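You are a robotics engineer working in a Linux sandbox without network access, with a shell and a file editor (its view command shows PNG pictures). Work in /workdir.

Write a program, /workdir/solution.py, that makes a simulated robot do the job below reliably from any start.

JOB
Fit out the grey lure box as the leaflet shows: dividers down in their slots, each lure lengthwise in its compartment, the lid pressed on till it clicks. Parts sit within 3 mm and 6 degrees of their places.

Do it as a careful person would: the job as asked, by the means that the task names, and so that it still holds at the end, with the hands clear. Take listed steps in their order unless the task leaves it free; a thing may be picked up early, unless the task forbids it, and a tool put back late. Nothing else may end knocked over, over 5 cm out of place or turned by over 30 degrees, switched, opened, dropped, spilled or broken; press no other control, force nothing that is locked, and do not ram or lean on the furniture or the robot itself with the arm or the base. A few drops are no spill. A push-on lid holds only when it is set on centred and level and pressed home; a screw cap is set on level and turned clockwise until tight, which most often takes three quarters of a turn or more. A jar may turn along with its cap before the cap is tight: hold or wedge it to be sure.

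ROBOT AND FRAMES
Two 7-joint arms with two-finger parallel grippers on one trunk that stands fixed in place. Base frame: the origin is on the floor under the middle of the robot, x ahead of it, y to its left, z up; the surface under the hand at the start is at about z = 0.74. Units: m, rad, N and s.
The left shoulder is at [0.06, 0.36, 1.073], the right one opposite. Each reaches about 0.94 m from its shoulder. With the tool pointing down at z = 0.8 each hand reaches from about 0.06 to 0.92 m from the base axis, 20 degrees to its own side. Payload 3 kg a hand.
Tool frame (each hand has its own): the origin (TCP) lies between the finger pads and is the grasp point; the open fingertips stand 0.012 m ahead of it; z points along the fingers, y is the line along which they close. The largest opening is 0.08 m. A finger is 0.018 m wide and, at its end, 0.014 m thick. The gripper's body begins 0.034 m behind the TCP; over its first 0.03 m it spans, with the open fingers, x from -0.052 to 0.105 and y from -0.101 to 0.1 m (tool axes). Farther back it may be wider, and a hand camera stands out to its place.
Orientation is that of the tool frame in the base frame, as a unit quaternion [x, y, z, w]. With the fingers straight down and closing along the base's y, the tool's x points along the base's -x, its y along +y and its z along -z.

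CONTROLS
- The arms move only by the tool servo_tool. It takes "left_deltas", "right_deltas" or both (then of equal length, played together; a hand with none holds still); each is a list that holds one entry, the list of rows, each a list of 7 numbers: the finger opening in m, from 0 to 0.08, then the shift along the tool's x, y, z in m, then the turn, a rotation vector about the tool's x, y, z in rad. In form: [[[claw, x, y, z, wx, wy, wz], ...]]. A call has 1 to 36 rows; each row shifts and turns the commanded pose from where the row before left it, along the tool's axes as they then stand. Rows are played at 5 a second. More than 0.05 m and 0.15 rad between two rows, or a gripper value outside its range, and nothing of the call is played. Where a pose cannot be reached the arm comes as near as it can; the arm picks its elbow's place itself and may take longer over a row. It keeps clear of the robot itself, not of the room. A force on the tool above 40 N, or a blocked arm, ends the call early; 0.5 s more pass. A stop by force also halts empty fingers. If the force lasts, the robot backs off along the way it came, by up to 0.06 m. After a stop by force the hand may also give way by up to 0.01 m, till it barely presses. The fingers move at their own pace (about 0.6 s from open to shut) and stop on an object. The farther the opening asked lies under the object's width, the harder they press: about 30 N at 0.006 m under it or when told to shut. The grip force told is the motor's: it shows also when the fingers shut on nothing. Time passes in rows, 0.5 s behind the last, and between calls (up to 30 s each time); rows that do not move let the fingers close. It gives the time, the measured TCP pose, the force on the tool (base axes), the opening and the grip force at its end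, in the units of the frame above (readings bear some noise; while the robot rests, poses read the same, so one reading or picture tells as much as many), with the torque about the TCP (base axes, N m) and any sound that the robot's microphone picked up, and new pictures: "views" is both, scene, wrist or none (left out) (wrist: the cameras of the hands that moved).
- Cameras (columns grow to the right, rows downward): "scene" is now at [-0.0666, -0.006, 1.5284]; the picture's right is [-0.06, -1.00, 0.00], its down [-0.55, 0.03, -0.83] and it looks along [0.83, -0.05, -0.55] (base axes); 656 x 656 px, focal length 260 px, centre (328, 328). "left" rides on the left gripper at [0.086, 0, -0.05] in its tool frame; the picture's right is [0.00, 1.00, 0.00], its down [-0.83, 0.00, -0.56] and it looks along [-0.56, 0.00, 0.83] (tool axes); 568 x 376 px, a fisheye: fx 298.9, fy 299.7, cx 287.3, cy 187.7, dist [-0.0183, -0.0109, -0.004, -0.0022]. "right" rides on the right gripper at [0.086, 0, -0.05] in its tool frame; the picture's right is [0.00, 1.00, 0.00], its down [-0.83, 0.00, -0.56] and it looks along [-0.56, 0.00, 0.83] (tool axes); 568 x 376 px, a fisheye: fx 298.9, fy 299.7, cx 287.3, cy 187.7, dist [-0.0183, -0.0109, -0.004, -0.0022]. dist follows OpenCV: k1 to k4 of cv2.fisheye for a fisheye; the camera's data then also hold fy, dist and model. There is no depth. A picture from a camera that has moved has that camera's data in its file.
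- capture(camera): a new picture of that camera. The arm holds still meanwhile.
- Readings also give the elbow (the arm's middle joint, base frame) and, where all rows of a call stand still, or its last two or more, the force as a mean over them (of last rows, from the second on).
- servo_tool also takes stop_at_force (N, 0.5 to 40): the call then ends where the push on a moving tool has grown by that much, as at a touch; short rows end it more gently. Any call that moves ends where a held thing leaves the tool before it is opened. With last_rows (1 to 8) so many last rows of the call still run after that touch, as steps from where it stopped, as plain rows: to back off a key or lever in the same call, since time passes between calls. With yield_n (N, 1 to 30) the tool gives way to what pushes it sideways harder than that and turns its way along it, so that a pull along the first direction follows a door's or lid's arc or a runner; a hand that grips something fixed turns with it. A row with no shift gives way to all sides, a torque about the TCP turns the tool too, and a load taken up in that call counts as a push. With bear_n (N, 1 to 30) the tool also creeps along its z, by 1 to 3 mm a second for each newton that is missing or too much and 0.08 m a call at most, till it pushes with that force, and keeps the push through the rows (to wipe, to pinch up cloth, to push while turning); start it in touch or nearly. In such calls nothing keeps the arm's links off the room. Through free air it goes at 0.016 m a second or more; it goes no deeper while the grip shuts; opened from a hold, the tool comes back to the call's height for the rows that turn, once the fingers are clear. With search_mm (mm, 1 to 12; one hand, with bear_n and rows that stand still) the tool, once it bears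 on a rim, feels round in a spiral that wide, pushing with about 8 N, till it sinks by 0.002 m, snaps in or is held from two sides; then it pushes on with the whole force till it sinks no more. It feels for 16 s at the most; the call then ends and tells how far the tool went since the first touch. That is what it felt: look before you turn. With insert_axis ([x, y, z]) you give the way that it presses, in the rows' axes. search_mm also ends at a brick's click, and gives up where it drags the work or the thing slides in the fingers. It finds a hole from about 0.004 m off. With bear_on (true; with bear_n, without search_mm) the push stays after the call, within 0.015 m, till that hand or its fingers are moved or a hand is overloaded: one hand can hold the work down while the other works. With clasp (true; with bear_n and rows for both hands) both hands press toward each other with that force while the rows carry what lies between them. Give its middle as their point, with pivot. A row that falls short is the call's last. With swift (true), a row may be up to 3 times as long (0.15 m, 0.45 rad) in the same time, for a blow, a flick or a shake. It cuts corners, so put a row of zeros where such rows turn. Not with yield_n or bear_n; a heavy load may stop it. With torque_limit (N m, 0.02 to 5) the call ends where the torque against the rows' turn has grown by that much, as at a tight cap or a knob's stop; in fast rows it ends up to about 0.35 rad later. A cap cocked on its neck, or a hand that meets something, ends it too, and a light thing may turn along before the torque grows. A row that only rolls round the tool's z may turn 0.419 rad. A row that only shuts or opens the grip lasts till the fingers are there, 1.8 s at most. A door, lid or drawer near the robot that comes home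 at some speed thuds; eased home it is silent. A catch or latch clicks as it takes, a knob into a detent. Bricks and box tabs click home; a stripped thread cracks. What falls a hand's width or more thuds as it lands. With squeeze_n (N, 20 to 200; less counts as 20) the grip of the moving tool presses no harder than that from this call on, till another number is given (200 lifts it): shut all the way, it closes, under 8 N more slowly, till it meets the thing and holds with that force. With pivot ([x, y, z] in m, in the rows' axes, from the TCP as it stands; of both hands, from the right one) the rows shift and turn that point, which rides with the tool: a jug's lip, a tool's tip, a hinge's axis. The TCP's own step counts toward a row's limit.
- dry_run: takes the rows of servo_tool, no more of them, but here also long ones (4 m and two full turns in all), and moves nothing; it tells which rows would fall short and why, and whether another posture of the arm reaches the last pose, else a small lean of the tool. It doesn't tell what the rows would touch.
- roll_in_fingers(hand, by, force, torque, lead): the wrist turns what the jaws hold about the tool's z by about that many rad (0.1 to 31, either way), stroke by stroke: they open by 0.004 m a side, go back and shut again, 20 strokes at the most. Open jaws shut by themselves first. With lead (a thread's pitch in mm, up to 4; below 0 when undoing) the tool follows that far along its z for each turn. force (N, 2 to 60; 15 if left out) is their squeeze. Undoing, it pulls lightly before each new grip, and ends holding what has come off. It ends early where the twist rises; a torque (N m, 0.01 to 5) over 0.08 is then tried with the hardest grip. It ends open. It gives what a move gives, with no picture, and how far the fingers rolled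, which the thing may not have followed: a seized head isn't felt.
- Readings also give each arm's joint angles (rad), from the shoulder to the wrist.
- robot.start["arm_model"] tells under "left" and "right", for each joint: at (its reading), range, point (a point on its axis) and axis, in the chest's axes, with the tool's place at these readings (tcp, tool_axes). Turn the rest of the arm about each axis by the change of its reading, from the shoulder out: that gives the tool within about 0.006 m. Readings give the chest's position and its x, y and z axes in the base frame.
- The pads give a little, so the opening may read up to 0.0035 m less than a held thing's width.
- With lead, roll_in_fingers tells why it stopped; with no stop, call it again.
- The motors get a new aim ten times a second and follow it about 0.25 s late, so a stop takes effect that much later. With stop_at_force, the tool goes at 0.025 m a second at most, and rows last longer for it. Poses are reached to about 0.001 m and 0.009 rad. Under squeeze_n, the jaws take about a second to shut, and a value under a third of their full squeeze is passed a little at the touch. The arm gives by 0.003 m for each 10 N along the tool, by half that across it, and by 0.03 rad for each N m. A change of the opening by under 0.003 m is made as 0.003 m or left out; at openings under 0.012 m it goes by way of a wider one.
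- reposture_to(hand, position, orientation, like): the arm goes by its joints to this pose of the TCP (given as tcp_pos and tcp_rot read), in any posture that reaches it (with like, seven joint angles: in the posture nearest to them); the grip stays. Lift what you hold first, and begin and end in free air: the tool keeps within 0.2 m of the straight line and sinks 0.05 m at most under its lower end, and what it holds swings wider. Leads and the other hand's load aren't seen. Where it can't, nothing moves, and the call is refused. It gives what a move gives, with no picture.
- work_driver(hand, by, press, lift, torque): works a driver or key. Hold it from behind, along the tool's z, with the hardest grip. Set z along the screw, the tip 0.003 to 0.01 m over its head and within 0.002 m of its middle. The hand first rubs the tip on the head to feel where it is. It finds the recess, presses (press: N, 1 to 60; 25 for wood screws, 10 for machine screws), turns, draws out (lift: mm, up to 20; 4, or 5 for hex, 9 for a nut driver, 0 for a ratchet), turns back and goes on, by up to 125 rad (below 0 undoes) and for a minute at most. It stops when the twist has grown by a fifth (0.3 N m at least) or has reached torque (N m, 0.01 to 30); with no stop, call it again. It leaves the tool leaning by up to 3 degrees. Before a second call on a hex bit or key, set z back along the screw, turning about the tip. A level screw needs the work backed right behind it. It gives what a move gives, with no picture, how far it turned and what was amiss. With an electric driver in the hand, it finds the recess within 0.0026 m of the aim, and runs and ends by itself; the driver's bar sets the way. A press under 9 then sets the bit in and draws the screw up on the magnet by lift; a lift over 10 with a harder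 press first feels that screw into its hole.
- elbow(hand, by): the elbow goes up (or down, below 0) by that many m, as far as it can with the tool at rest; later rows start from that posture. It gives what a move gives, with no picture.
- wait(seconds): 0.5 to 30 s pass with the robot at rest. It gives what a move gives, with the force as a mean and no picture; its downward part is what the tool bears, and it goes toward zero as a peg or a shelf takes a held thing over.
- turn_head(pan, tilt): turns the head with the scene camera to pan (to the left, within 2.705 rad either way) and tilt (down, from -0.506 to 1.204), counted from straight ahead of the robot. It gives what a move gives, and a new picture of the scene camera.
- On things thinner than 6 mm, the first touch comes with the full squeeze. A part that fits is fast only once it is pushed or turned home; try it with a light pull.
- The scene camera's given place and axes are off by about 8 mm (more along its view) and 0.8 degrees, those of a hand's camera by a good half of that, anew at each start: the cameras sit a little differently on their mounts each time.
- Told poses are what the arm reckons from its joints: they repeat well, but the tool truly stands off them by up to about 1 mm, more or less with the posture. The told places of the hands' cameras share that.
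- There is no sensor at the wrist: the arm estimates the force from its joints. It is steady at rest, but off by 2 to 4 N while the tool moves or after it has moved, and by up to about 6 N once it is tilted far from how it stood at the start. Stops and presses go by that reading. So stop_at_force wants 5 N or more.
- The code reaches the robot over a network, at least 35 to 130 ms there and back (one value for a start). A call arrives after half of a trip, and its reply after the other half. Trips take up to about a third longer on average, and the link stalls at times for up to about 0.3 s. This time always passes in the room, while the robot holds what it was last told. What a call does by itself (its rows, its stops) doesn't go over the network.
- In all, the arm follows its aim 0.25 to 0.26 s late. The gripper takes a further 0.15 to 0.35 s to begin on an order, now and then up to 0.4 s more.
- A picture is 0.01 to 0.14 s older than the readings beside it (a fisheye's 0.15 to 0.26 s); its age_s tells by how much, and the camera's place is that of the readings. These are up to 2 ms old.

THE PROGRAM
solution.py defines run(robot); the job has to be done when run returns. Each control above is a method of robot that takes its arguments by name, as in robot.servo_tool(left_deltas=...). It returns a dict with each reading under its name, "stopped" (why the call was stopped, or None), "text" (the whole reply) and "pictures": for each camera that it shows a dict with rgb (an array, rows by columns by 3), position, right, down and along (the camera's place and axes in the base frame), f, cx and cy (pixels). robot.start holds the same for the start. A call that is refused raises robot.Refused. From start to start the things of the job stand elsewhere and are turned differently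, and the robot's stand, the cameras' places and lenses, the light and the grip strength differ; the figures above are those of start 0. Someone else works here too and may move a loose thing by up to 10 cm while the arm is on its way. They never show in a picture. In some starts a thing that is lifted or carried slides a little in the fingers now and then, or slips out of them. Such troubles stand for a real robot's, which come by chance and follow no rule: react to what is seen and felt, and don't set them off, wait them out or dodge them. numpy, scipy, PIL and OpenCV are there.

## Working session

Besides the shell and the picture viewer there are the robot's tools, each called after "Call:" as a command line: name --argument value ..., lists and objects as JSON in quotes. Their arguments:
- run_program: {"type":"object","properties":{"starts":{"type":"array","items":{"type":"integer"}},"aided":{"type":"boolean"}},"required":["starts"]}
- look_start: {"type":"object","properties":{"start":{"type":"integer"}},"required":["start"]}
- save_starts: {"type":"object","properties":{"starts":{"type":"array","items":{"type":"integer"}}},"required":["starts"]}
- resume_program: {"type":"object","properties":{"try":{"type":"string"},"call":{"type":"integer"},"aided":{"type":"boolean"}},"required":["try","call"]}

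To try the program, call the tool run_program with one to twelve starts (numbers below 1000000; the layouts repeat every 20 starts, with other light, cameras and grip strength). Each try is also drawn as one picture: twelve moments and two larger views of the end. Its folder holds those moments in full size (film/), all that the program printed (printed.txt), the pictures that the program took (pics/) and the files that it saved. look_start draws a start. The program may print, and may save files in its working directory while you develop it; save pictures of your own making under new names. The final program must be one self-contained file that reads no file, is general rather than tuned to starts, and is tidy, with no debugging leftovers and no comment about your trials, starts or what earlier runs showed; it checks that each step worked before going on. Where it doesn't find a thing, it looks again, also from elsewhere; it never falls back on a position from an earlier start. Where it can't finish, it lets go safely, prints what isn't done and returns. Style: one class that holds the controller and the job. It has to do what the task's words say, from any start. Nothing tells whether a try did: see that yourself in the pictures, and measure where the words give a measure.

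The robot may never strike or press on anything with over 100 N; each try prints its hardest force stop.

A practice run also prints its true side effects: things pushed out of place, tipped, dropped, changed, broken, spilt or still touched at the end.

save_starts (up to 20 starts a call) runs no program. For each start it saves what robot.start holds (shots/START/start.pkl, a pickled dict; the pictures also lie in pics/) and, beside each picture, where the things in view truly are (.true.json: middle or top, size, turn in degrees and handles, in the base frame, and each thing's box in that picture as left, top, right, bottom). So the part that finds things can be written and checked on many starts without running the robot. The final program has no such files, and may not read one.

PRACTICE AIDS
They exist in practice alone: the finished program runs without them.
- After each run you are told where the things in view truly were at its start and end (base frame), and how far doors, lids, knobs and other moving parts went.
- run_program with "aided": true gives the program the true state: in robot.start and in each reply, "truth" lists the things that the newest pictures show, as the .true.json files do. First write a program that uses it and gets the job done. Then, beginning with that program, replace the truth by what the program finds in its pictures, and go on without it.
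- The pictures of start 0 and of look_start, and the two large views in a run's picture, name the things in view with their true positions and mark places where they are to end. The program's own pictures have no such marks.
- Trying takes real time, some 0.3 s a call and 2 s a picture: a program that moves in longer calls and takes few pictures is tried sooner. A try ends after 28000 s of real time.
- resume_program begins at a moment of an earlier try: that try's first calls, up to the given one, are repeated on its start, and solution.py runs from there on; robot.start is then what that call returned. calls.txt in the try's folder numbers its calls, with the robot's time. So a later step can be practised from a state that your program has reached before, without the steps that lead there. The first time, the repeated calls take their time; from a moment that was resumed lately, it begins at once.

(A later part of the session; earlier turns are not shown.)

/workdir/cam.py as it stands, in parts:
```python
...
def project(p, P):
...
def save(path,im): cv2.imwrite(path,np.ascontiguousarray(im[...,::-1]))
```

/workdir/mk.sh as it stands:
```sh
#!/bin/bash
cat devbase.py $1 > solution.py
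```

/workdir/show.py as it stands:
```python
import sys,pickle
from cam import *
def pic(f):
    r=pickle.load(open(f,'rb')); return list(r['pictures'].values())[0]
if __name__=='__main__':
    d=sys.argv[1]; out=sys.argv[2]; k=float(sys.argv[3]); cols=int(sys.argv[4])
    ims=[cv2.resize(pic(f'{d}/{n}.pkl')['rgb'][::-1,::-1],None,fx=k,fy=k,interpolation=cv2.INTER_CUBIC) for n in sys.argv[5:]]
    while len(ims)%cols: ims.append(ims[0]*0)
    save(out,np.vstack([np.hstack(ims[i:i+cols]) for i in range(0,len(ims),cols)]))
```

View /workdir/v/a.png

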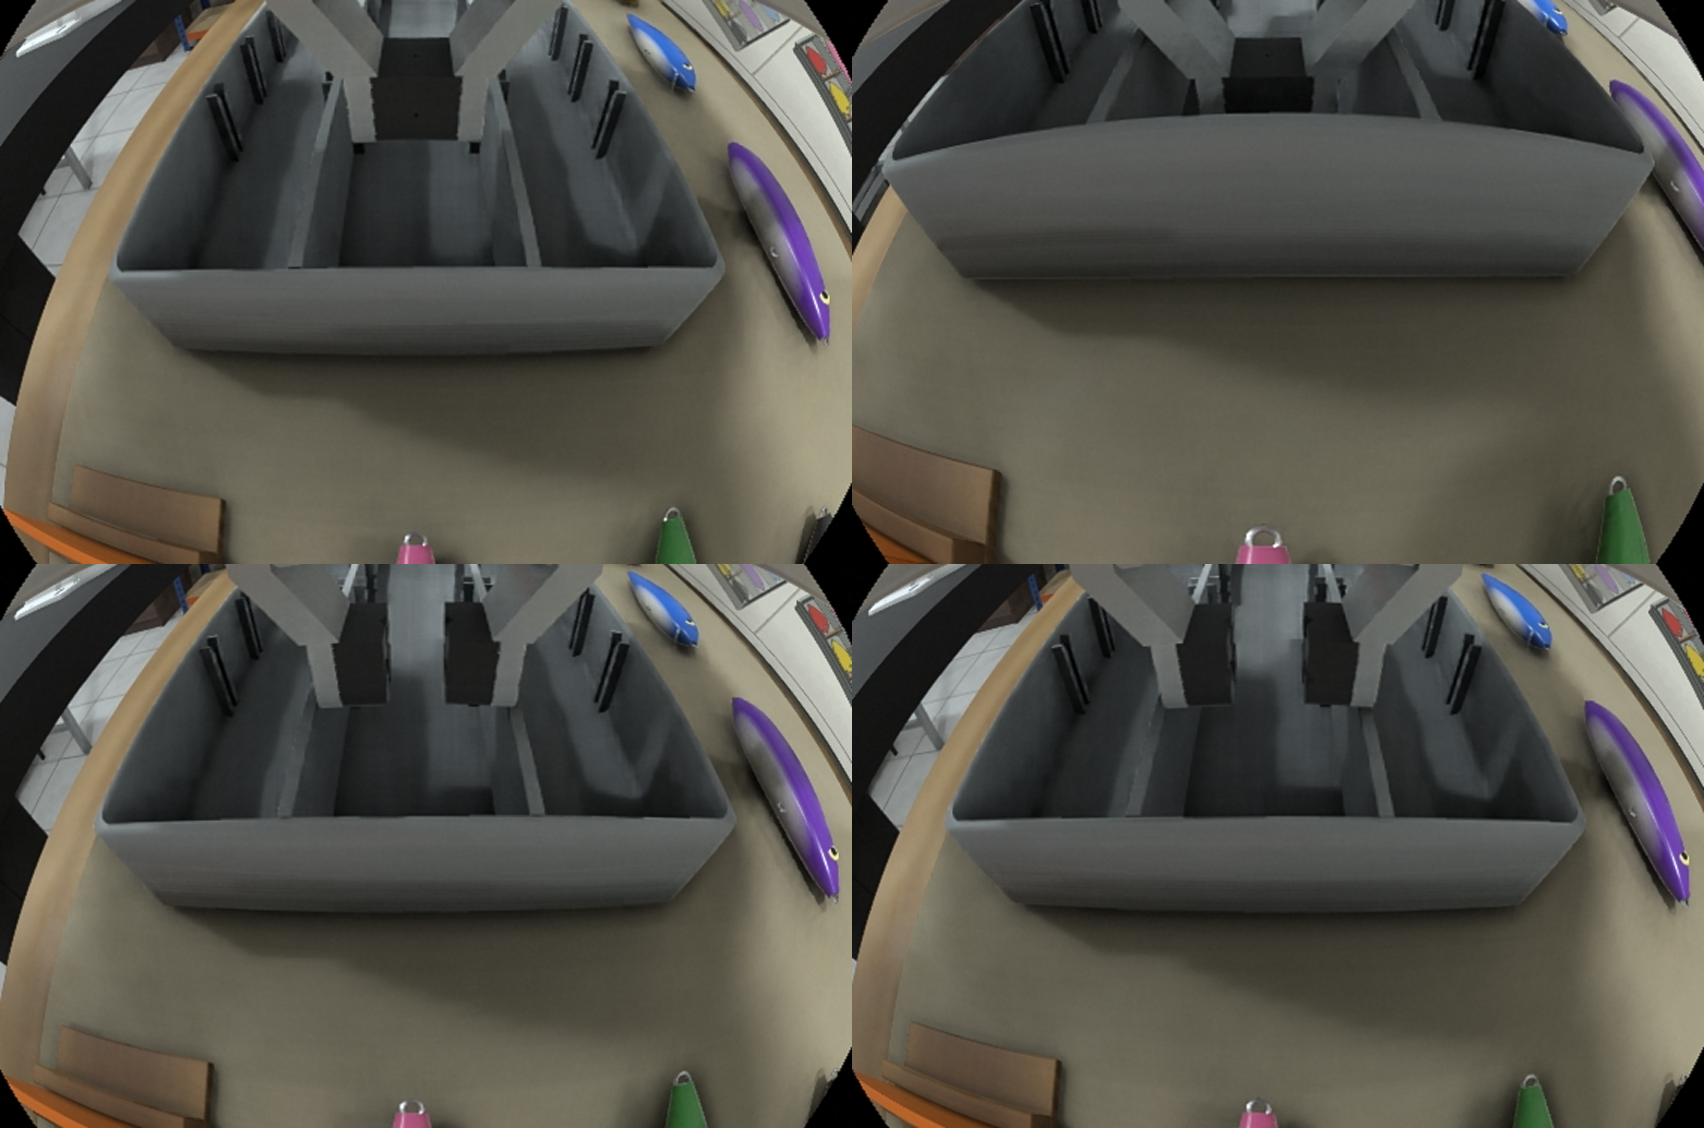

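```bash
cd /workdir; cat >> cam.py <<'E'
def ray(p,uv):
    uv=np.asarray(uv,float)
    if p.get('model')=='fisheye':
        x=(uv[...,0]-p['cx'])/p['f']; y=(uv[...,1]-p['cy'])/p['fy']; td=np.hypot(x,y); th=td.copy(); k=p['dist']
        for _ in range(10):
            t2=th*th; th=td/(1+t2*(k[0]+t2*(k[1]+t2*(k[2]+t2*k[3]))))
        s=np.sin(th)/np.maximum(td,1e-9); d=np.stack([x*s,y*s,np.cos(th)],-1)
    else:
        d=np.stack([(uv[...,0]-p['cx'])/p['f'],(uv[...,1]-p['cy'])/p['f'],np.ones(uv.shape[:-1])],-1)
    return d@np.array([p['right'],p['down'],p['along']])
def hit(p,uv,z):
    d=ray(p,uv); o=np.asarray(p['position']); return o+d*((z-o[2])/d[...,2:3])
E
python3 -c "
from show import *
p=pic('runs/003_start6/leaf2.pkl')
f=lambda x,y:np.array([567.5-x/2,375.5-y/2])
bl=hit(p,f(166,575),0.742); br=hit(p,f(796,576),0.742); print(bl,br)
e=(bl-br)/np.linalg.norm(bl-br)
d=ray(p,f(160,141)); o=p['position']; t=((bl-o)@e)/(d@e); tl=o+t*d; print(tl, np.degrees(np.arctan2(np.linalg.norm((tl-bl)[:2]),(tl-bl)[2])),np.linalg.norm(tl-bl))
up=(tl-bl)/np.linalg.norm(tl-bl)
p=pic('runs/003_start6/leaf1.pkl')
a,b=np.meshgrid(np.arange(1500)*0.0001,np.arange(1100)*0.0001)
P=br+e*(0.15-a)[...,None]+up*(0.115-b)[...,None]
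uv=project(p,P).astype(np.float32)
save('v/a.png',cv2.remap(p['rgb'],uv[...,0],uv[...,1],cv2.INTER_CUBIC))
"
```

```text
[0.69101663 0.22363059 0.742     ] [ 0.71041918 -0.20400968  0.742     ]
[0.83852641 0.23032329 1.00721442] 29.10743477868198 0.30355002838876605
```

View /workdir/v/a.png

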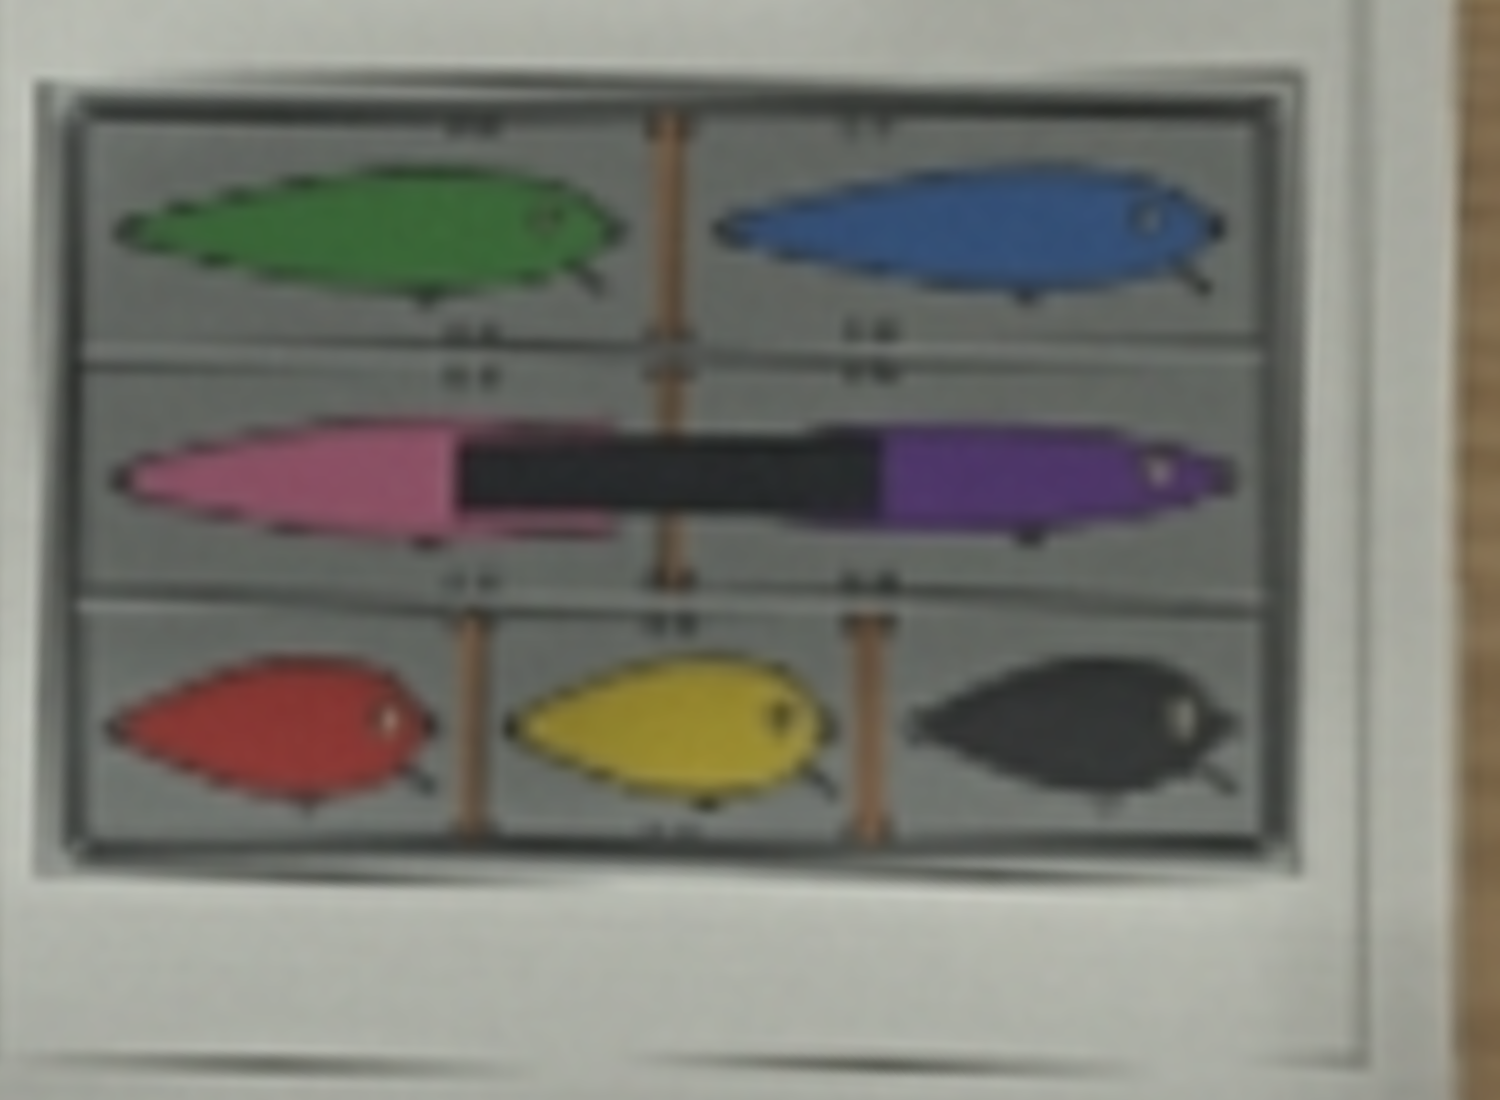

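```bash
cd /workdir; cat > devbase.py <<'E'
import numpy as np, cv2, pickle
from scipy.spatial.transform import Rotation as Rot
DOWN=np.diag([-1.,1.,-1.])
def ori(yaw=0,pitch=0,roll=0):
    return Rot.from_euler('z',yaw,degrees=True).as_matrix()@Rot.from_euler('y',pitch,degrees=True).as_matrix()@Rot.from_euler('x',roll,degrees=True).as_matrix()@DOWN
class B:
    def __init__(s,robot):
        s.r=robot; s.last=robot.start; s.claw={h:robot.start[h+'_finger_gap'] for h in('left','right')}; s.n=0
        s.claw={h:min(0.08,v) for h,v in s.claw.items()}
        s.cmd={h:s.pose(h) for h in s.claw}
    def pose(s,h): return np.array(s.last[h+'_tcp_pos']),Rot.from_quat(s.last[h+'_tcp_rot']).as_matrix()
    def rows(s,h,p,R,claw,step=0.04,turn=0.13):
        p0,R0=s.cmd[h]; rv=Rot.from_matrix(R0.T@R).as_rotvec(); d=np.asarray(p)-p0
        n=max(1,int(np.ceil(max(np.linalg.norm(d)/step,np.linalg.norm(rv)/turn))))
        out=[];Rk=R0
        for i in range(n):
            out.append([claw,*(Rk.T@d/n),*(rv/n)]); Rk=Rk@Rot.from_rotvec(rv/n).as_matrix()
        return [[float(v) for v in r] for r in out]
    def move(s,h,p,R=None,claw=None,step=0.04,tail=1,quiet=False,**kw):
        if claw is not None: s.claw[h]=claw
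        if R is None: R=s.cmd[h][1]
        p=np.array(p,float)
        rows=s.rows(h,p,R,s.claw[h],step)+[[s.claw[h],0,0,0,0,0,0]]*tail
        for i in range(0,len(rows),36):
            s.last=s.r.servo_tool(**{h+'_deltas':[rows[i:i+36]]},**kw)
            if s.last['stopped']: break
        q,Q=s.pose(h)
        s.cmd[h]=(q,R) if s.last['stopped'] else (p,R)
        if not quiet or s.last['stopped']: print(h[0],np.round(p,4),'err',np.round((q-p)*1000,1),np.round(Rot.from_matrix(Q@R.T).as_rotvec(degrees=True),1),'F',s.last[h+'_force'],'gap',s.last[h+'_finger_gap'],s.last[h+'_grip_force'],(s.last['stopped'] or '')[:60],s.snd(),'t',s.last['time_s'])
        return s.last
    def snd(s): return [l for l in s.last['text'].split('\n') if 'sound' in l or 'hear' in l or 'click' in l] or ''
    def still(s,h,claw=None,n=1,**kw):
        if claw is not None: s.claw[h]=claw
        s.last=s.r.servo_tool(**{h+'_deltas':[[[s.claw[h],0,0,0,0,0,0]]*n]},**kw)
        print(h[0],'still',s.last[h+'_tcp_pos'],'F',s.last[h+'_force'],'gap',s.last[h+'_finger_gap'],s.last[h+'_grip_force'],s.last['stopped'] or '',s.snd(),'t',s.last['time_s'])
        return s.last
    def snap(s,h,name):
        r=s.r.capture(camera=h)
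        r2={k:v for k,v in r.items()}
        r2['pose']=s.pose(h) if h!='scene' else None
        r2['gap']=s.last[h+'_finger_gap'] if h!='scene' else None
        pickle.dump(r2,open(name+'.pkl','wb')); return r
    def tell(s,h,name,key,c):
        r=s.snap(h,name)
        print('   ##',name,[(np.round((np.array(t['centre'])-c)*1000).astype(int).tolist(),t['yaw'],t['tilt'],t['foot_top_z']) for t in r['truth'] if key in t['name']])
        return r['truth']
    def campose(s,h,campos,R):
        return np.asarray(campos)-R@np.array([0.086,0,-0.05])
E
cat > e3.py <<'E'
def run(robot):
    b=B(robot); T={t['name'].split()[0]:t for t in robot.start['truth']}
    c=np.array(T['grey']['centre']); c[2]=0
    h='right'; R=ori()
    b.move('left',[0.45,0.45,1.0],ori())
    slots=[(0.0445,0),(0,0),(-0.0445,0.0353),(-0.0445,-0.0353)]
    for k,sl in enumerate(slots):
        p=c+[-0.067,-0.165-0.042*k,0]
        b.move(h,p+[0,0,0.83],R,claw=0.02,quiet=True); b.snap(h,f'div{k}_above')
        b.move(h,p+[0,0,0.785],R,step=0.015); b.snap(h,f'div{k}_at')
        b.still(h,0.0); 
        b.move(h,p+[0,0,0.83],R,step=0.015); b.tell(h,f'div{k}_held','orange',c)
        q=c+[*sl,0]
        b.move(h,q+[0,0,0.83],R,quiet=True)
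        b.move(h,q+[0,0,0.82],R); b.snap(h,f'div{k}_over')
        b.move(h,q+[0,0,0.78],R,step=0.004,stop_at_force=6); b.snap(h,f'div{k}_in')
        b.still(h,0.014)
        b.move(h,q+[0,0,0.84],R,step=0.015,quiet=True); b.tell(h,f'div{k}_done','orange',c)
    lures=dict(green=(0.0445,0.053,0.010),blue=(0.0445,-0.053,0.010),pink=(0,0.053,0.010),purple=(0,-0.053,0.005),red=(-0.0445,0.0707,0.006),black=(-0.0445,-0.0707,0.006))
    R=ori(90)
    for n,(x,y,o) in lures.items():
        p=np.array(T[n]['centre'])+[0,-o,0]
        b.move(h,[*p[:2],0.85],R,claw=0.036,quiet=True); b.snap(h,n+'_above')
        b.move(h,p+[0,0,0.007],R,step=0.02,stop_at_force=10); b.snap(h,n+'_at')
        g=b.still(h,0.0)[h+'_finger_gap']
        b.move(h,[*p[:2],0.83],R,step=0.02); b.tell(h,n+'_held',n,c)
        q=c+[x,y-o,0]
        b.move(h,q+[0,0,0.83],R,quiet=True)
        b.move(h,q+[0,0,0.802],R,step=0.01); b.tell(h,n+'_over',n,c)
        b.still(h,g+0.008)
        b.move(h,q+[0,0,0.86],R,quiet=True); b.tell(h,n+'_done',n,c)
    R=ori(0,34)
    b.move(h,b.campose(h,c+[0,0,0.93],R),R); b.snap(h,'full')
    b.move(h,[0.45,-0.4,1.0],ori())
    h='left'; p=np.array(T['clear']['centre']); p[2]=0; R=ori(-90)
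    b.move(h,p+[0,0,0.85],R,claw=0.04); b.snap(h,'lid_above')
    b.move(h,p+[0,0,0.779],R,step=0.02,stop_at_force=10); b.snap(h,'lid_at')
    b.still(h,0.0)
    b.move(h,p+[0,0,0.85],R,step=0.02); b.tell(h,'lid_held','clear',c)
    b.move(h,c+[0,0,0.85],R)
    b.move(h,c+[0,0,0.818],R,step=0.01); b.tell(h,'lid_over','clear',c)
    b.move(h,c+[0,0,0.795],R,step=0.003,stop_at_force=6); b.tell(h,'lid_touch','clear',c)
    b.move(h,c+[0,0,0.785],R,step=0.002,stop_at_force=30); print(b.last['text']); b.tell(h,'lid_press','clear',c)
    b.still(h,0.04)
    b.move(h,c+[0,0,0.9],R); b.tell(h,'lid_done','clear',c)
E
./mk.sh e3.py
```

```text
(no output)
```

Call:
run_program --starts '[6]' --aided true

```text
start 6: the program ran to its end; ended at 178 s after 159 calls; force stops 0; side effects: none; picture: runs/005_start6/film.png
truly, at the start (base frame, m): orange divider middle [0.408, -0.165, 0.771], turned -90.0 degrees; orange divider middle [0.408, -0.207, 0.771], turned -90.0 degrees; orange divider middle [0.408, -0.249, 0.771], turned -90.0 degrees; orange divider middle [0.408, -0.291, 0.771], turned -90.0 degrees; green minnow lure middle [0.53, -0.195, 0.762], turned -76.0 degrees; blue minnow lure middle [0.605, 0.06, 0.762], turned -76.0 degrees; pink popper lure middle [0.475, -0.195, 0.763], turned -88.0 degrees; purple pencil lure middle [0.605, -0.07, 0.762], turned -76.0 degrees; red crankbait lure middle [0.475, -0.305, 0.763], turned -81.0 degrees; yellow crankbait lure middle [0.625, 0.17, 0.763], turned -81.0 degrees; black crankbait lure middle [0.585, -0.195, 0.763], turned -81.0 degrees; clear lid middle [0.48, 0.252, 0.767], turned -90.0 degrees; lure box leaflet middle [0.795, 0.017, 0.873], turned -88.0 degrees; lure packing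 board middle [0.52, 0.0, 0.753], turned -90.0 degrees; grey lure box middle [0.475, 0.0, 0.771], turned -90.0 degrees
truly, at the end (base frame, m): orange divider middle [0.52, 0.0, 0.772], turned -90.0 degrees; orange divider middle [0.476, 0.0, 0.772], turned -90.0 degrees; orange divider middle [0.431, 0.035, 0.772], turned -90.0 degrees; orange divider middle [0.431, -0.035, 0.772], turned -90.0 degrees; green minnow lure middle [0.541, -0.275, 0.762], turned -72.0 degrees; blue minnow lure middle [0.521, -0.052, 0.766], turned -55.0 degrees; pink popper lure middle [0.475, 0.053, 0.767], turned -86.0 degrees; purple pencil lure middle [0.476, -0.053, 0.766], turned -54.0 degrees; red crankbait lure middle [0.431, 0.072, 0.767], turned -69.0 degrees; yellow crankbait lure middle [0.625, 0.17, 0.763], turned -78.0 degrees; black crankbait lure middle [0.43, -0.07, 0.767], turned -69.0 degrees; clear lid middle [0.475, 0.0, 0.794], turned -90.0 degrees; grey lure box middle [0.475, 0.0, 0.771], turned -90.0 degrees; lure packing board middle [0.52, 0.0, 0.753], turned -90.0 degrees; lure box leaflet middle [0.795, 0.017, 0.873], turned -88.0 degrees
5 -0.4   1.  ] err [ 0.2 -0.1 -0.2] [0. 0. 0.] F [-0.1, -0.1, 0.2] gap 0.0312 0.1   t 157.2
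l [0.48  0.252 0.85 ] err [ 0.4 -0.7  0.2] [ 0.1 -0.2 -0. ] F [-2.0, -0.2, 2.4] gap 0.04 0.1   t 160.6
l [0.48  0.252 0.779] err [-0.2 -0.1  0. ] [ 0.  -0.2  0.2] F [-1.0, 0.6, 3.8] gap 0.04 0.1   t 164.2
l still [0.4796, 0.252, 0.779] F [-1.6, 0.4, 4.1] gap 0.0136 33.9   t 165.4
l [0.48  0.252 0.85 ] err [ 0.3 -0.1 -0.3] [-0.   0.2  0.1] F [-0.9, 1.4, 1.0] gap 0.0136 34.5   t 166.9
   ## lid_held [([5, 252, 838], -90.0, 0, [0.824, 0.851])]
l [0.475 0.    0.85 ] err [ 0.5 -1.2 -0.3] [-0.   0.2  0.1] F [0.5, 1.4, -1.2] gap 0.0136 33.6   t 169.3
l [0.475 0.    0.818] err [ 0.5 -0.1  0.2] [-0.   0.2  0.1] F [0.7, 0.7, 0.5] gap 0.0136 34.1   t 170.9
   ## lid_over [([1, 0, 806], -90.0, 0, [0.793, 0.82])]
l [0.475 0.    0.795] err [ 0.6 -0.6 12.4] [ 0.  -0.2 -0. ] F [0.5, 0.4, 3.2] gap 0.0136 34.0 stopped in row 6 (left hand): the force on the tool changed   t 172.8
   ## lid_touch [([1, 0, 795], -90.0, 0, [0.782, 0.808])]
l [0.475 0.    0.785] err [ 0.3 -0.5 21. ] [ 0.1 -0.2 -0. ] F [0.7, 0.6, 3.7] gap 0.0136 33.8 stopped in row 9 (left hand): the force on the tool changed  ['heard: snap'] t 175.2
time_s: 175.2
left_tcp_pos: [0.4753, -0.0005, 0.806]
left_tcp_rot: [0.707, 0.707, 0.002, 0.001]
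left_force: [0.7, 0.6, 3.7]
left_ft_torque: [0.32, 0.08, -0.01]
left_finger_gap: 0.0136
left_grip_force: 33.8
left_joint angles: [0.627, 0.466, 0.082, 2.211, -0.089, 0.466, -0.792]
left_elbow: [0.2309, 0.2281, 1.318]
right_tcp_pos: [0.4498, -0.3997, 0.9998]
right_tcp_rot: [0.001, 1.0, 0.0, -0.001]
right_force: [-0.8, 0.3, -0.6]
right_ft_torque: [-0.16, -0.16, 0.02]
right_finger_gap: 0.0312
right_grip_force: 0.1
right_joint angles: [-0.127, -0.377, 0.026, 2.663, 0.012, 0.855, -0.11]
right_elbow: [0.021, -0.3528, 1.3967]
left joints allow a turn about the tool's z of: [3.491, -3.665]
chest position: [0.0002, 0.0001, 1.0732]
chest axes: [[1.0, 0.0, 0.0001], [0.0, 1.0, 0.0], [-0.0001, 0.0, 1.0]]
head pan, tilt: [-0.016, 0.88]
heard: snap
stopped in row 9 (left hand): the force on the tool changed by as much as was asked; the commanded pose now lies on the row's line, as far along as the tool got
   ## lid_press [([0, 0, 794], -90.0, 0, [0.781, 0.807])]
l still [0.4753, -0.0005, 0.8059] F [1.2, -0.3, 1.8] gap 0.0396 0.0   t 176.4
l [0.475 0.    0.9  ] err [-0.6  0.2  0.1] [ 0.1 -0.2 -0. ] F [0.6, 0.3, 0.8] gap 0.0396 0.0   t 177.7
   ## lid_done [([0, 0, 794], -90.0, 0, [0.781, 0.807])]
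```

```bash
cd /workdir; grep -E "^(r |   ##)" runs/005_start6/printed.txt | cut -c1-190 | sed -n '1,8p;22,75p'; python3 show.py runs/005_start6 v/a.png 1.1 3 div0_above div0_at div0_over div0_in green_above green_at pink_at pink_over pink_done black_over full lid_over
```

```text
r [ 0.408 -0.165  0.785] err [ 0.   0.  -0.7] [0.  0.1 0.2] F [0.5, -1.5, 1.3] gap 0.0202 0.1   t 6.3
r still [0.4079, -0.165, 0.7843] F [0.5, -1.4, 1.4] gap 0.0018 33.8   t 7.7
r [ 0.408 -0.165  0.83 ] err [-0.4 -0.2 -0.5] [0.  0.1 0.2] F [-0.7, -1.2, -1.9] gap 0.0018 34.3   t 9.1
   ## div0_held [([-67, -165, 817], -90.0, 0, [0.802, 0.831]), ([-67, -207, 771], -90.0, 0, [0.757, 0.786]), ([-67, -249, 771], -90.0, 0, [0.757, 0.786]), ([-67, -291, 771], -90.0, 0, [0.757
r [0.5195 0.     0.82  ] err [ 0.  -0.6 -0.1] [0.1 0.  0.2] F [-0.2, -1.9, 0.3] gap 0.0018 34.0   t 11.8
r [0.5195 0.     0.78  ] err [-0.3 -0.1  5.3] [0.  0.1 0.2] F [-0.1, -2.0, 0.5] gap 0.0018 33.8 stopped in row 10 (right hand): the force on the tool change  t 14.5
r still [0.5192, -0.0001, 0.7852] F [-0.1, -2.1, 0.4] gap 0.014 0.1   t 15.9
   ## div0_done [([45, 0, 772], -90.0, 0, [0.758, 0.787]), ([-67, -207, 771], -90.0, 0, [0.757, 0.786]), ([-67, -249, 771], -90.0, 0, [0.757, 0.786]), ([-67, -291, 771], -90.0, 0, [0.757, 0.
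r [0.4305 0.0353 0.78  ] err [-0.8 -0.5  5.9] [0.  0.1 0.2] F [0.6, -1.1, 1.0] gap 0.0018 33.9 stopped in row 10 (right hand): the force on the tool change  t 44.2
r still [0.4297, 0.0349, 0.7859] F [0.6, -1.1, 1.0] gap 0.014 0.0   t 45.2
   ## div2_done [([45, 0, 772], -90.0, 0, [0.758, 0.787]), ([0, 0, 772], -90.0, 0, [0.758, 0.787]), ([-44, 35, 772], -90.0, 0, [0.758, 0.787]), ([-67, -291, 771], -90.0, 0, [0.757, 0.786])]
r [ 0.408 -0.291  0.785] err [ 0.  -0.8 -0.6] [0.  0.1 0.1] F [-0.8, -0.7, 0.9] gap 0.0198 0.1   t 50.8
r still [0.4082, -0.2915, 0.7844] F [-0.6, 0.5, 0.4] gap 0.0018 34.2   t 52.0
r [ 0.408 -0.291  0.83 ] err [-0.4 -0.5 -0.4] [0.  0.1 0.1] F [-0.8, -1.1, -2.3] gap 0.0018 33.8   t 53.3
   ## div3_held [([45, 0, 772], -90.0, 0, [0.758, 0.787]), ([0, 0, 772], -90.0, 0, [0.758, 0.787]), ([-44, 35, 772], -90.0, 0, [0.758, 0.787]), ([-67, -292, 817], -90.0, 0, [0.802, 0.831])]
r [ 0.4305 -0.0353  0.82  ] err [-0.4 -0.7 -0.3] [0.  0.1 0.2] F [-0.1, -2.1, 1.3] gap 0.0018 34.1   t 56.5
r [ 0.4305 -0.0353  0.78  ] err [ 0.9 -0.3  5.5] [0.  0.1 0.1] F [-0.1, 1.0, 0.2] gap 0.0018 34.3 stopped in row 11 (right hand): the force on the tool change  t 59.2
r still [0.4314, -0.0356, 0.7855] F [-0.2, 1.0, 0.1] gap 0.014 0.1   t 60.2
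   ## div3_done [([44, -1, 772], -90.0, 0, [0.758, 0.787]), ([0, -1, 772], -90.0, 0, [0.758, 0.787]), ([-45, 35, 772], -90.0, 0, [0.758, 0.787]), ([-44, -35, 772], -90.0, 0, [0.758, 0.787])]
r [ 0.53  -0.205  0.769] err [ 0.2  0.5 -0.1] [-0.1  0.1  0.2] F [-0.2, -0.4, -0.6] gap 0.0358 0.0   t 69.2
r still [0.5302, -0.2045, 0.7689] F [-0.3, -0.4, -0.6] gap 0.0 26.7   t 70.4
r [ 0.53  -0.205  0.83 ] err [-0.4 -0.1 -0.3] [-0.1  0.1  0.2] F [-0.5, -0.6, -1.4] gap 0.0 26.6   t 72.0
   ## green_held [([66, -275, 762], -77.0, 90, [0.754, 0.77])]
r [0.5195 0.043  0.802 ] err [-0.3  0.   0.2] [-0.1  0.1  0.2] F [-0.2, -1.9, 0.7] gap 0.0 26.3   t 75.5
   ## green_over [([66, -275, 762], -77.0, 90, [0.754, 0.77])]
r still [0.5192, 0.043, 0.8022] F [-0.3, -2.0, 0.8] gap 0.008 0.0   t 77.1
   ## green_done [([66, -275, 762], -77.0, 90, [0.754, 0.77])]
r [0.605 0.05  0.769] err [-0.2 -0.4 -0.3] [-0.1  0.1  0.2] F [-1.2, 0.5, 0.9] gap 0.036 0.0   t 83.7
r still [0.6048, 0.0496, 0.7687] F [-1.3, 0.5, 0.7] gap 0.02 33.9   t 84.9
r [0.605 0.05  0.83 ] err [-0.1 -0.3  0. ] [-0.1  0.1  0.2] F [0.5, -0.2, -1.3] gap 0.02 34.0   t 86.4
   ## blue_held [([131, 61, 823], -22.0, 90, [0.815, 0.832])]
r [ 0.5195 -0.063   0.802 ] err [ 0.3  0.2 -0.4] [-0.2  0.   0.2] F [0.1, -1.2, 0.9] gap 0.02 33.9   t 89.4
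   ## blue_over [([45, -52, 795], -20.0, 90, [0.787, 0.804])]
r still [0.5198, -0.0629, 0.8017] F [0.1, -1.1, 1.0] gap 0.028 0.0   t 90.9
   ## blue_done [([45, -52, 766], -97.0, 90, [0.758, 0.774])]
r [ 0.475 -0.205  0.77 ] err [-0.2  0.3 -0.6] [-0.1  0.1  0.2] F [0.3, -1.8, 1.6] gap 0.036 0.1   t 97.7
r still [0.4748, -0.2047, 0.7694] F [0.3, -2.2, 0.6] gap 0.02 34.1   t 98.9
r [ 0.475 -0.205  0.83 ] err [-0.2  0.5 -0.2] [-0.1  0.1  0.2] F [-0.8, -0.5, -1.3] gap 0.02 33.9   t 100.2
   ## pink_held [([1, -195, 824], -64.0, 90, [0.814, 0.833])]
r [0.475 0.043 0.802] err [-0.6 -0.1 -0.2] [-0.2  0.   0.2] F [-0.5, -1.1, 1.8] gap 0.02 33.9   t 103.8
   ## pink_over [([0, 53, 796], -11.0, 90, [0.787, 0.806])]
r still [0.4744, 0.0429, 0.8018] F [-0.4, -1.1, 2.1] gap 0.028 0.0   t 105.0
   ## pink_done [([0, 53, 767], -91.0, 90, [0.758, 0.777])]
r [ 0.605 -0.075  0.769] err [-0.5 -0.1 -0.4] [-0.1  0.1  0.2] F [-0.7, -0.5, 1.5] gap 0.036 0.2   t 112.2
r still [0.6046, -0.0751, 0.7685] F [-1.0, -0.6, 1.7] gap 0.018 34.0   t 113.4
r [ 0.605 -0.075  0.83 ] err [ 0.   0.3 -0.1] [-0.1  0.1  0.2] F [0.6, -0.3, -1.4] gap 0.018 34.1   t 114.9
   ## purple_held [([131, -69, 824], -11.0, 90, [0.815, 0.832])]
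r [ 0.475 -0.058  0.802] err [-0.6 -0.7 -0.4] [-0.2  0.   0.2] F [0.1, -0.4, 1.3] gap 0.018 34.1   t 117.9
   ## purple_over [([0, -53, 796], 4.0, 90, [0.787, 0.804])]
r still [0.4744, -0.0587, 0.8016] F [0.1, -0.4, 1.4] gap 0.026 0.0   t 119.4
   ## purple_done [([0, -53, 766], -120.0, 90, [0.758, 0.775])]
r [ 0.475 -0.311  0.77 ] err [-0.3 -0.2 -0.3] [0.  0.  0.2] F [0.3, 0.4, 0.8] gap 0.036 0.0   t 126.8
r still [0.4747, -0.3112, 0.7696] F [0.4, 0.3, 0.7] gap 0.0232 34.1   t 128.0
r [ 0.475 -0.311  0.83 ] err [-0.2 -0.3 -0.6] [0.  0.2 0.1] F [0.0, -0.5, -1.1] gap 0.0232 34.6   t 129.4
   ## red_held [([1, -305, 823], -8.0, 90, [0.814, 0.832])]
r [0.4305 0.0647 0.802 ] err [-0.9  0.6  0.1] [-0.2  0.   0.2] F [0.0, -0.1, 0.3] gap 0.0232 33.7   t 133.5
   ## red_over [([-45, 72, 796], 13.0, 90, [0.787, 0.805])]
r still [0.4296, 0.0653, 0.8021] F [0.0, 0.0, 0.3] gap 0.0312 0.2   t 134.7
   ## red_done [([-45, 72, 767], -83.0, 90, [0.758, 0.776])]
r [ 0.585 -0.201  0.77 ] err [-0.5  0.8 -0.5] [0.  0.  0.2] F [0.7, -0.8, 0.5] gap 0.036 0.1   t 142.3
r still [0.5844, -0.2002, 0.7695] F [0.9, -0.8, 0.6] gap 0.0232 34.1   t 143.9
r [ 0.585 -0.201  0.83 ] err [-0.9  0.8 -0.7] [0.  0.2 0.2] F [0.4, -0.2, -1.9] gap 0.0232 34.1   t 145.3
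```

View /workdir/v/a.png

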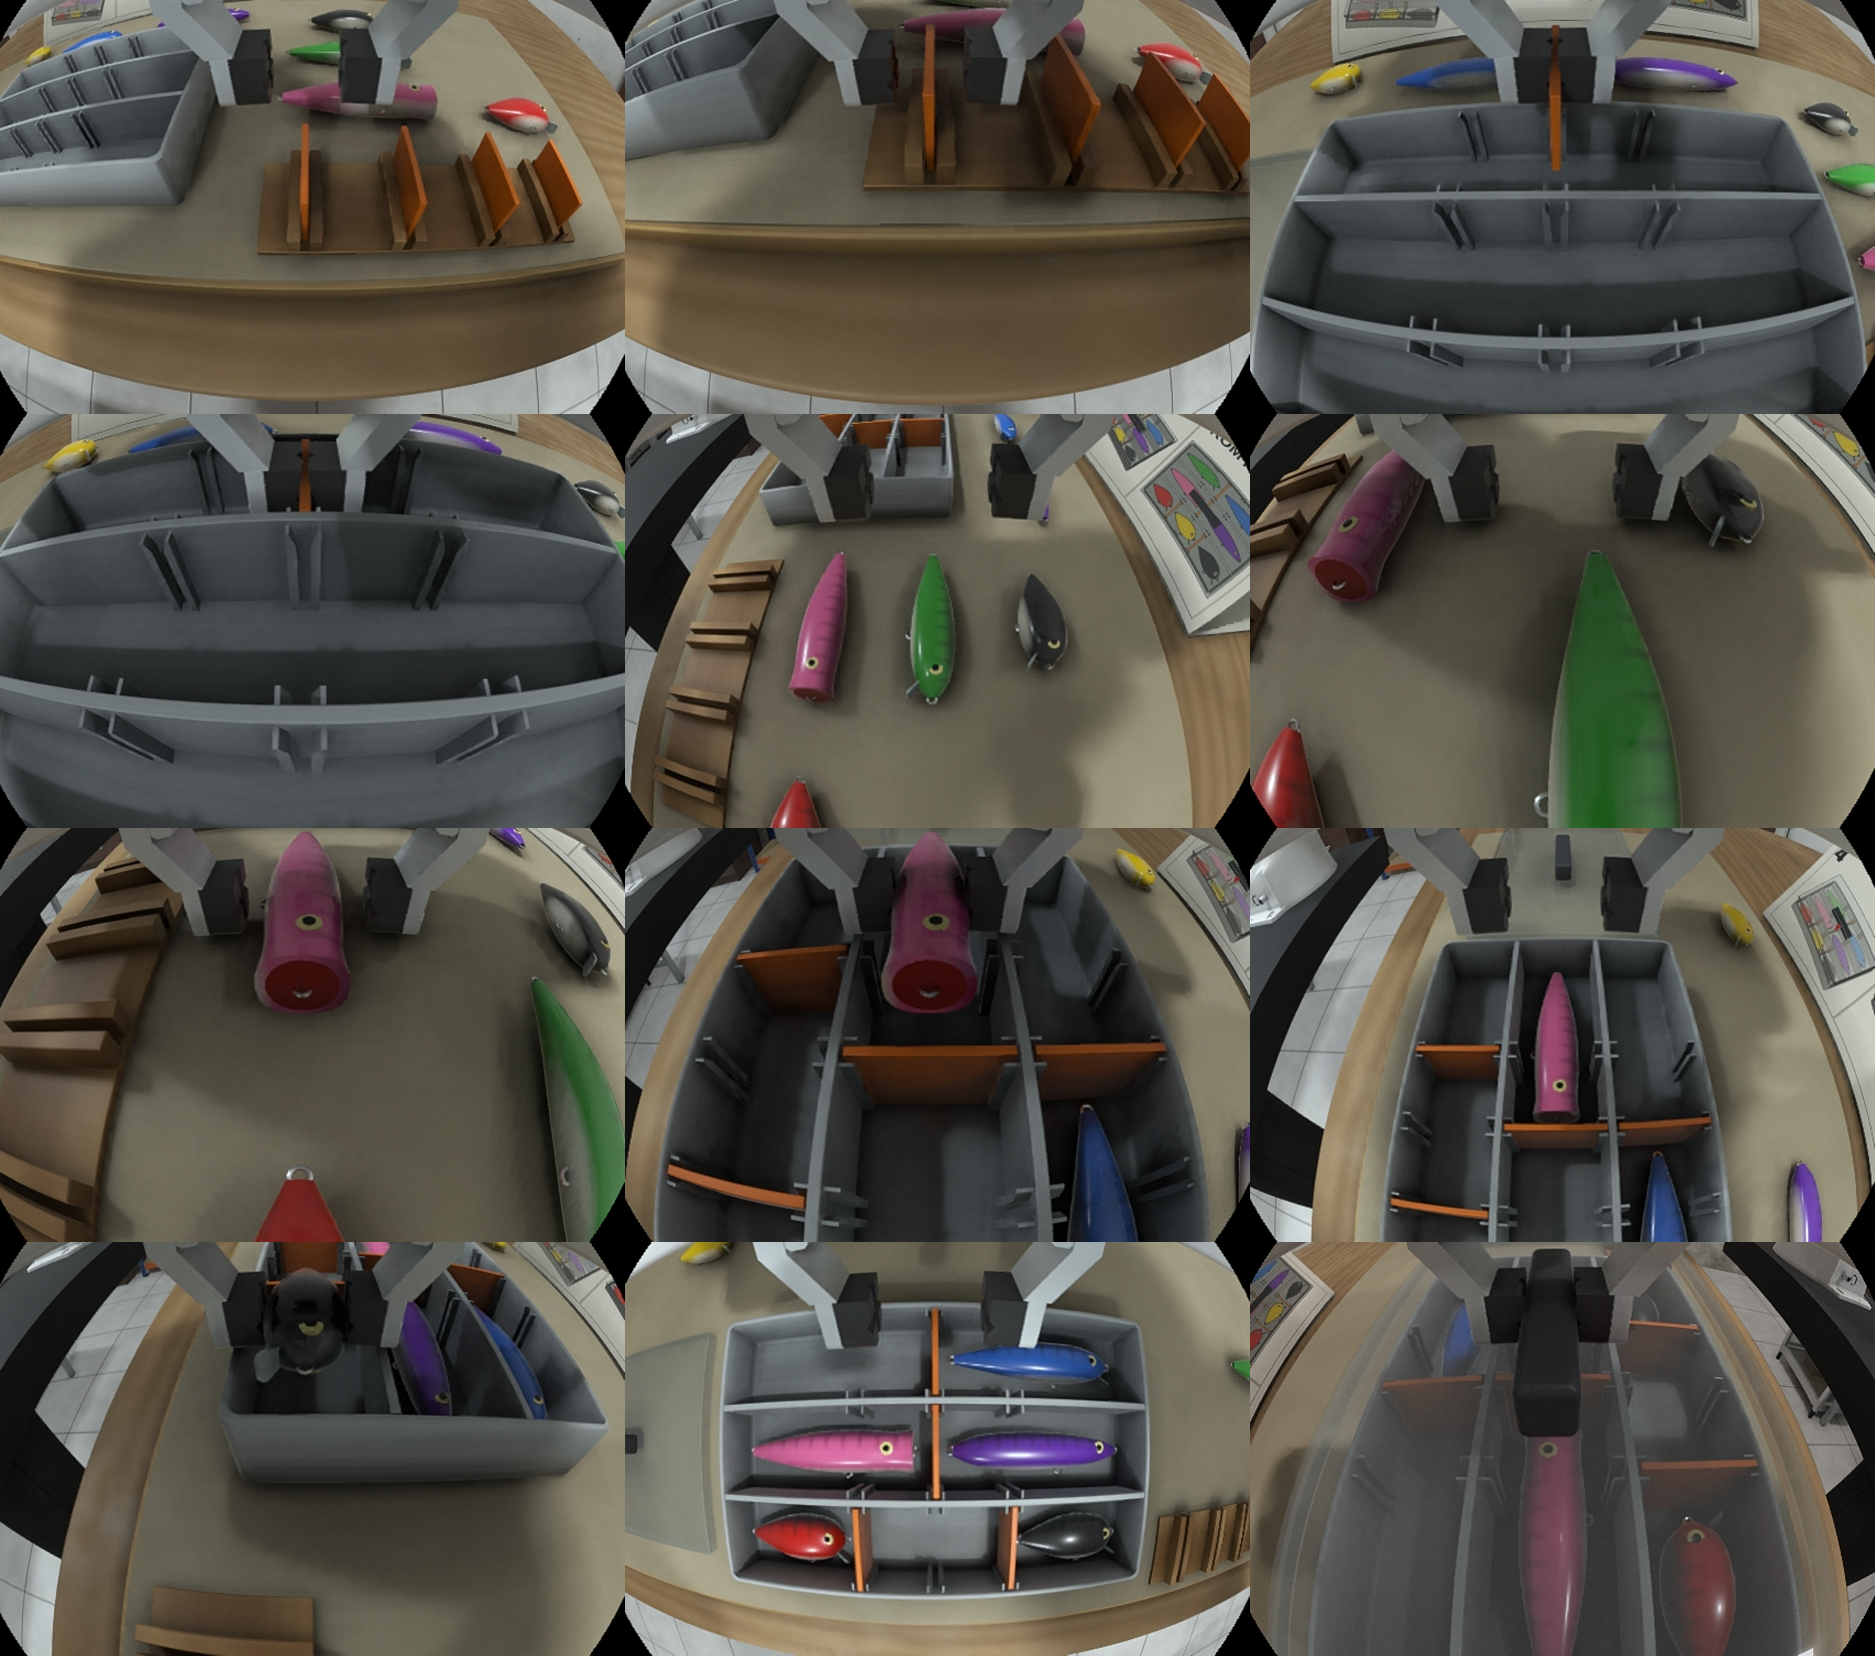

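```bash
cd /workdir; cat > e4.py <<'E'
SH={'left':np.array([0.06,0.36]),'right':np.array([0.06,-0.36])}
def run(robot):
    b=B(robot); T={t['name'].split()[0]:t for t in robot.start['truth']}
    c=np.array(T['grey']['centre']); c[2]=0
    PARK={'left':[0.40,0.50,1.02],'right':[0.40,-0.50,1.02]}
    cur=[None]
    def use(h):
        if cur[0] not in (None,h):
            o=cur[0]; p=b.cmd[o][0].copy(); p[2]=max(p[2],0.92); b.move(o,p,quiet=True); b.move(o,PARK[o],ori(),quiet=True)
        if cur[0]!=h: b.move(h,[c[0],c[1]+(0.15 if h=='left' else -0.15),0.95],quiet=True)
        cur[0]=h
    def best(*pts): return min(SH,key=lambda h:max(np.linalg.norm(np.array(p[:2])-SH[h]) for p in pts))
    def find(tr,key,near=None):
        L=[np.array(t['centre']) for t in tr if key in t['name']]
        if not L: return None
        return L[0] if near is None else min(L,key=lambda p:np.linalg.norm(p[:2]-near[:2]))
    def rel(h,name,key):
        tr=b.snap(h,name)['truth']; p,R=b.pose(h); L=[t for t in tr if key in t['name']]
        if L:
            t=min(L,key=lambda t:np.linalg.norm(np.array(t['centre'])-p))
            print('REL',name,np.round(R.T@(np.array(t['centre'])-p)*1000,1),t['yaw'],t['tilt'],'box',np.round((np.array(t['centre'])-c)*1000),'gap',b.last[h+'_finger_gap'])
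        return tr
    for h in PARK: b.move(h,PARK[h],ori(),quiet=True)
    b.snap('scene','scene')
    for h in ('left','right'):
        use(h); sg=1 if h=='right' else -1
        for k,(yaw,pitch,back,up) in enumerate([(0,0,0.12,0.26),(0,12,0.07,0.15),(0,-12,0.14,0.13),(sg*45,0,0.11,0.15),(sg*90,0,0.13,0.15),(sg*-30,0,0.11,0.15)]):
            R=ori(yaw,pitch); d=np.array([np.cos(np.radians(yaw)),np.sin(np.radians(yaw)),0])
            b.move(h,b.campose(h,c+[0,0,0.788+up]-d*back,R),R,claw=0.08); b.snap(h,f'cal_{h}{k}')
    slots=[(0.0445,0),(0,0),(-0.0445,0.0353),(-0.0445,-0.0353)]
    R=ori()
    for k,sl in enumerate(slots):
        p=c+[-0.067,-0.165-0.042*k,0]; q=c+[*sl,0]; h=best(p,q); use(h)
        b.move(h,p+[0,0,0.83],R,claw=0.02,quiet=True); rel(h,f'div{k}_above','orange')
        b.move(h,p+[0,0,0.785],R,step=0.015,stop_at_force=10); 
        b.still(h,0.0); rel(h,f'div{k}_shut','orange')
        b.move(h,p+[0,0,0.83],R,step=0.015); rel(h,f'div{k}_held','orange')
        b.move(h,q+[0,0,0.82],R); rel(h,f'div{k}_over','orange')
        b.move(h,q+[0,0,0.78],R,step=0.004,stop_at_force=6)
        b.still(h,0.014)
        b.move(h,q+[0,0,0.84],R,step=0.015,quiet=True); rel(h,f'div{k}_done','orange')
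    lures=dict(green=(0.0445,0.053,0.010),pink=(0,0.053,0.010),red=(-0.0445,0.0707,0.006),black=(-0.0445,-0.0707,0.006),purple=(0,-0.053,0.005),blue=(0.0445,-0.053,0.010),yellow=(-0.0445,0,0))
    for n,(x,y,o) in lures.items():
        P=np.array(T[n]['centre']); q=c+[x,y-o,0]; h=best(P,q); use(h)
        R=ori(0 if n=='yellow' else 90 if h=='right' else -90); claw=0.074 if n=='yellow' else 0.036
        for a in range(3):
            p=P+[0,-o,0]
            b.move(h,[*p[:2],0.85],R,claw=claw,quiet=True); tr=rel(h,f'{n}{a}_above',n)
            P2=find(tr,n)
            if P2 is not None and np.linalg.norm(P2-P)>0.003: P=P2; print('MOVED',n,P-T[n]['centre']); continue
            b.move(h,p+[0,0,0.006],R,step=0.02,stop_at_force=8)
            g=b.still(h,0.0)[h+'_finger_gap']; tr=rel(h,f'{n}{a}_shut',n)
            if g<0.01:
                b.move(h,[*p[:2],0.90],R,claw=claw,quiet=True); P2=find(b.snap(h,f'{n}{a}_lost')['truth']+b.r.capture(camera='scene')['truth'],n); P=P2; print('MOVED',n,P-T[n]['centre']); continue
            b.move(h,[*p[:2],0.82],R,step=0.02); rel(h,f'{n}{a}_held',n)
            b.move(h,q+[0,0,0.82],R,quiet=True)
            b.move(h,q+[0,0,0.802],R,step=0.01,stop_at_force=8); rel(h,f'{n}{a}_over',n)
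            g2=b.last[h+'_finger_gap']
            b.still(h,min(0.08,g+0.008))
            b.move(h,q+[0,0,0.86],R,quiet=True); tr=rel(h,f'{n}{a}_done',n)
            break
    h='left'; use(h); 
    b.move(h,b.campose(h,c+[-0.05,0,0.95],ori(0,12)),ori(0,12),claw=0.08); tr=b.snap(h,'full')['truth']
    t=([t for t in tr if 'clear' in t['name']] or [T['clear']])[0]
    p=np.array(t['centre']); p[2]=0; yaw=(t['yaw']+150)%180-150; R=ori(yaw)
    b.move(h,b.campose(h,p+[-0.10,0,0.96],ori()),ori()); b.snap(h,'lid_far')
    b.move(h,p+[0,0,0.86],R,claw=0.04); rel(h,'lid_above','clear')
    b.move(h,p+[0,0,0.779],R,step=0.02,stop_at_force=10)
    b.still(h,0.0); rel(h,'lid_shut','clear')
    b.move(h,p+[0,0,0.83],R,step=0.02); rel(h,'lid_held','clear')
    R=ori(-90)
    b.move(h,c+[0,0,0.83],R)
    b.move(h,c+[0,0,0.82],R,step=0.01); rel(h,'lid_over','clear')
    b.move(h,c+[0,0,0.795],R,step=0.003,stop_at_force=6); 
    if b.last[h+'_tcp_pos'][2]<0.811: b.move(h,c+[0,0,0.785],R,step=0.002,stop_at_force=30)
    b.still(h,0.04)
    b.move(h,c+[0,0,0.9],R); rel(h,'lid_done','clear')
E
./mk.sh e4.py
```

```text
(no output)
```

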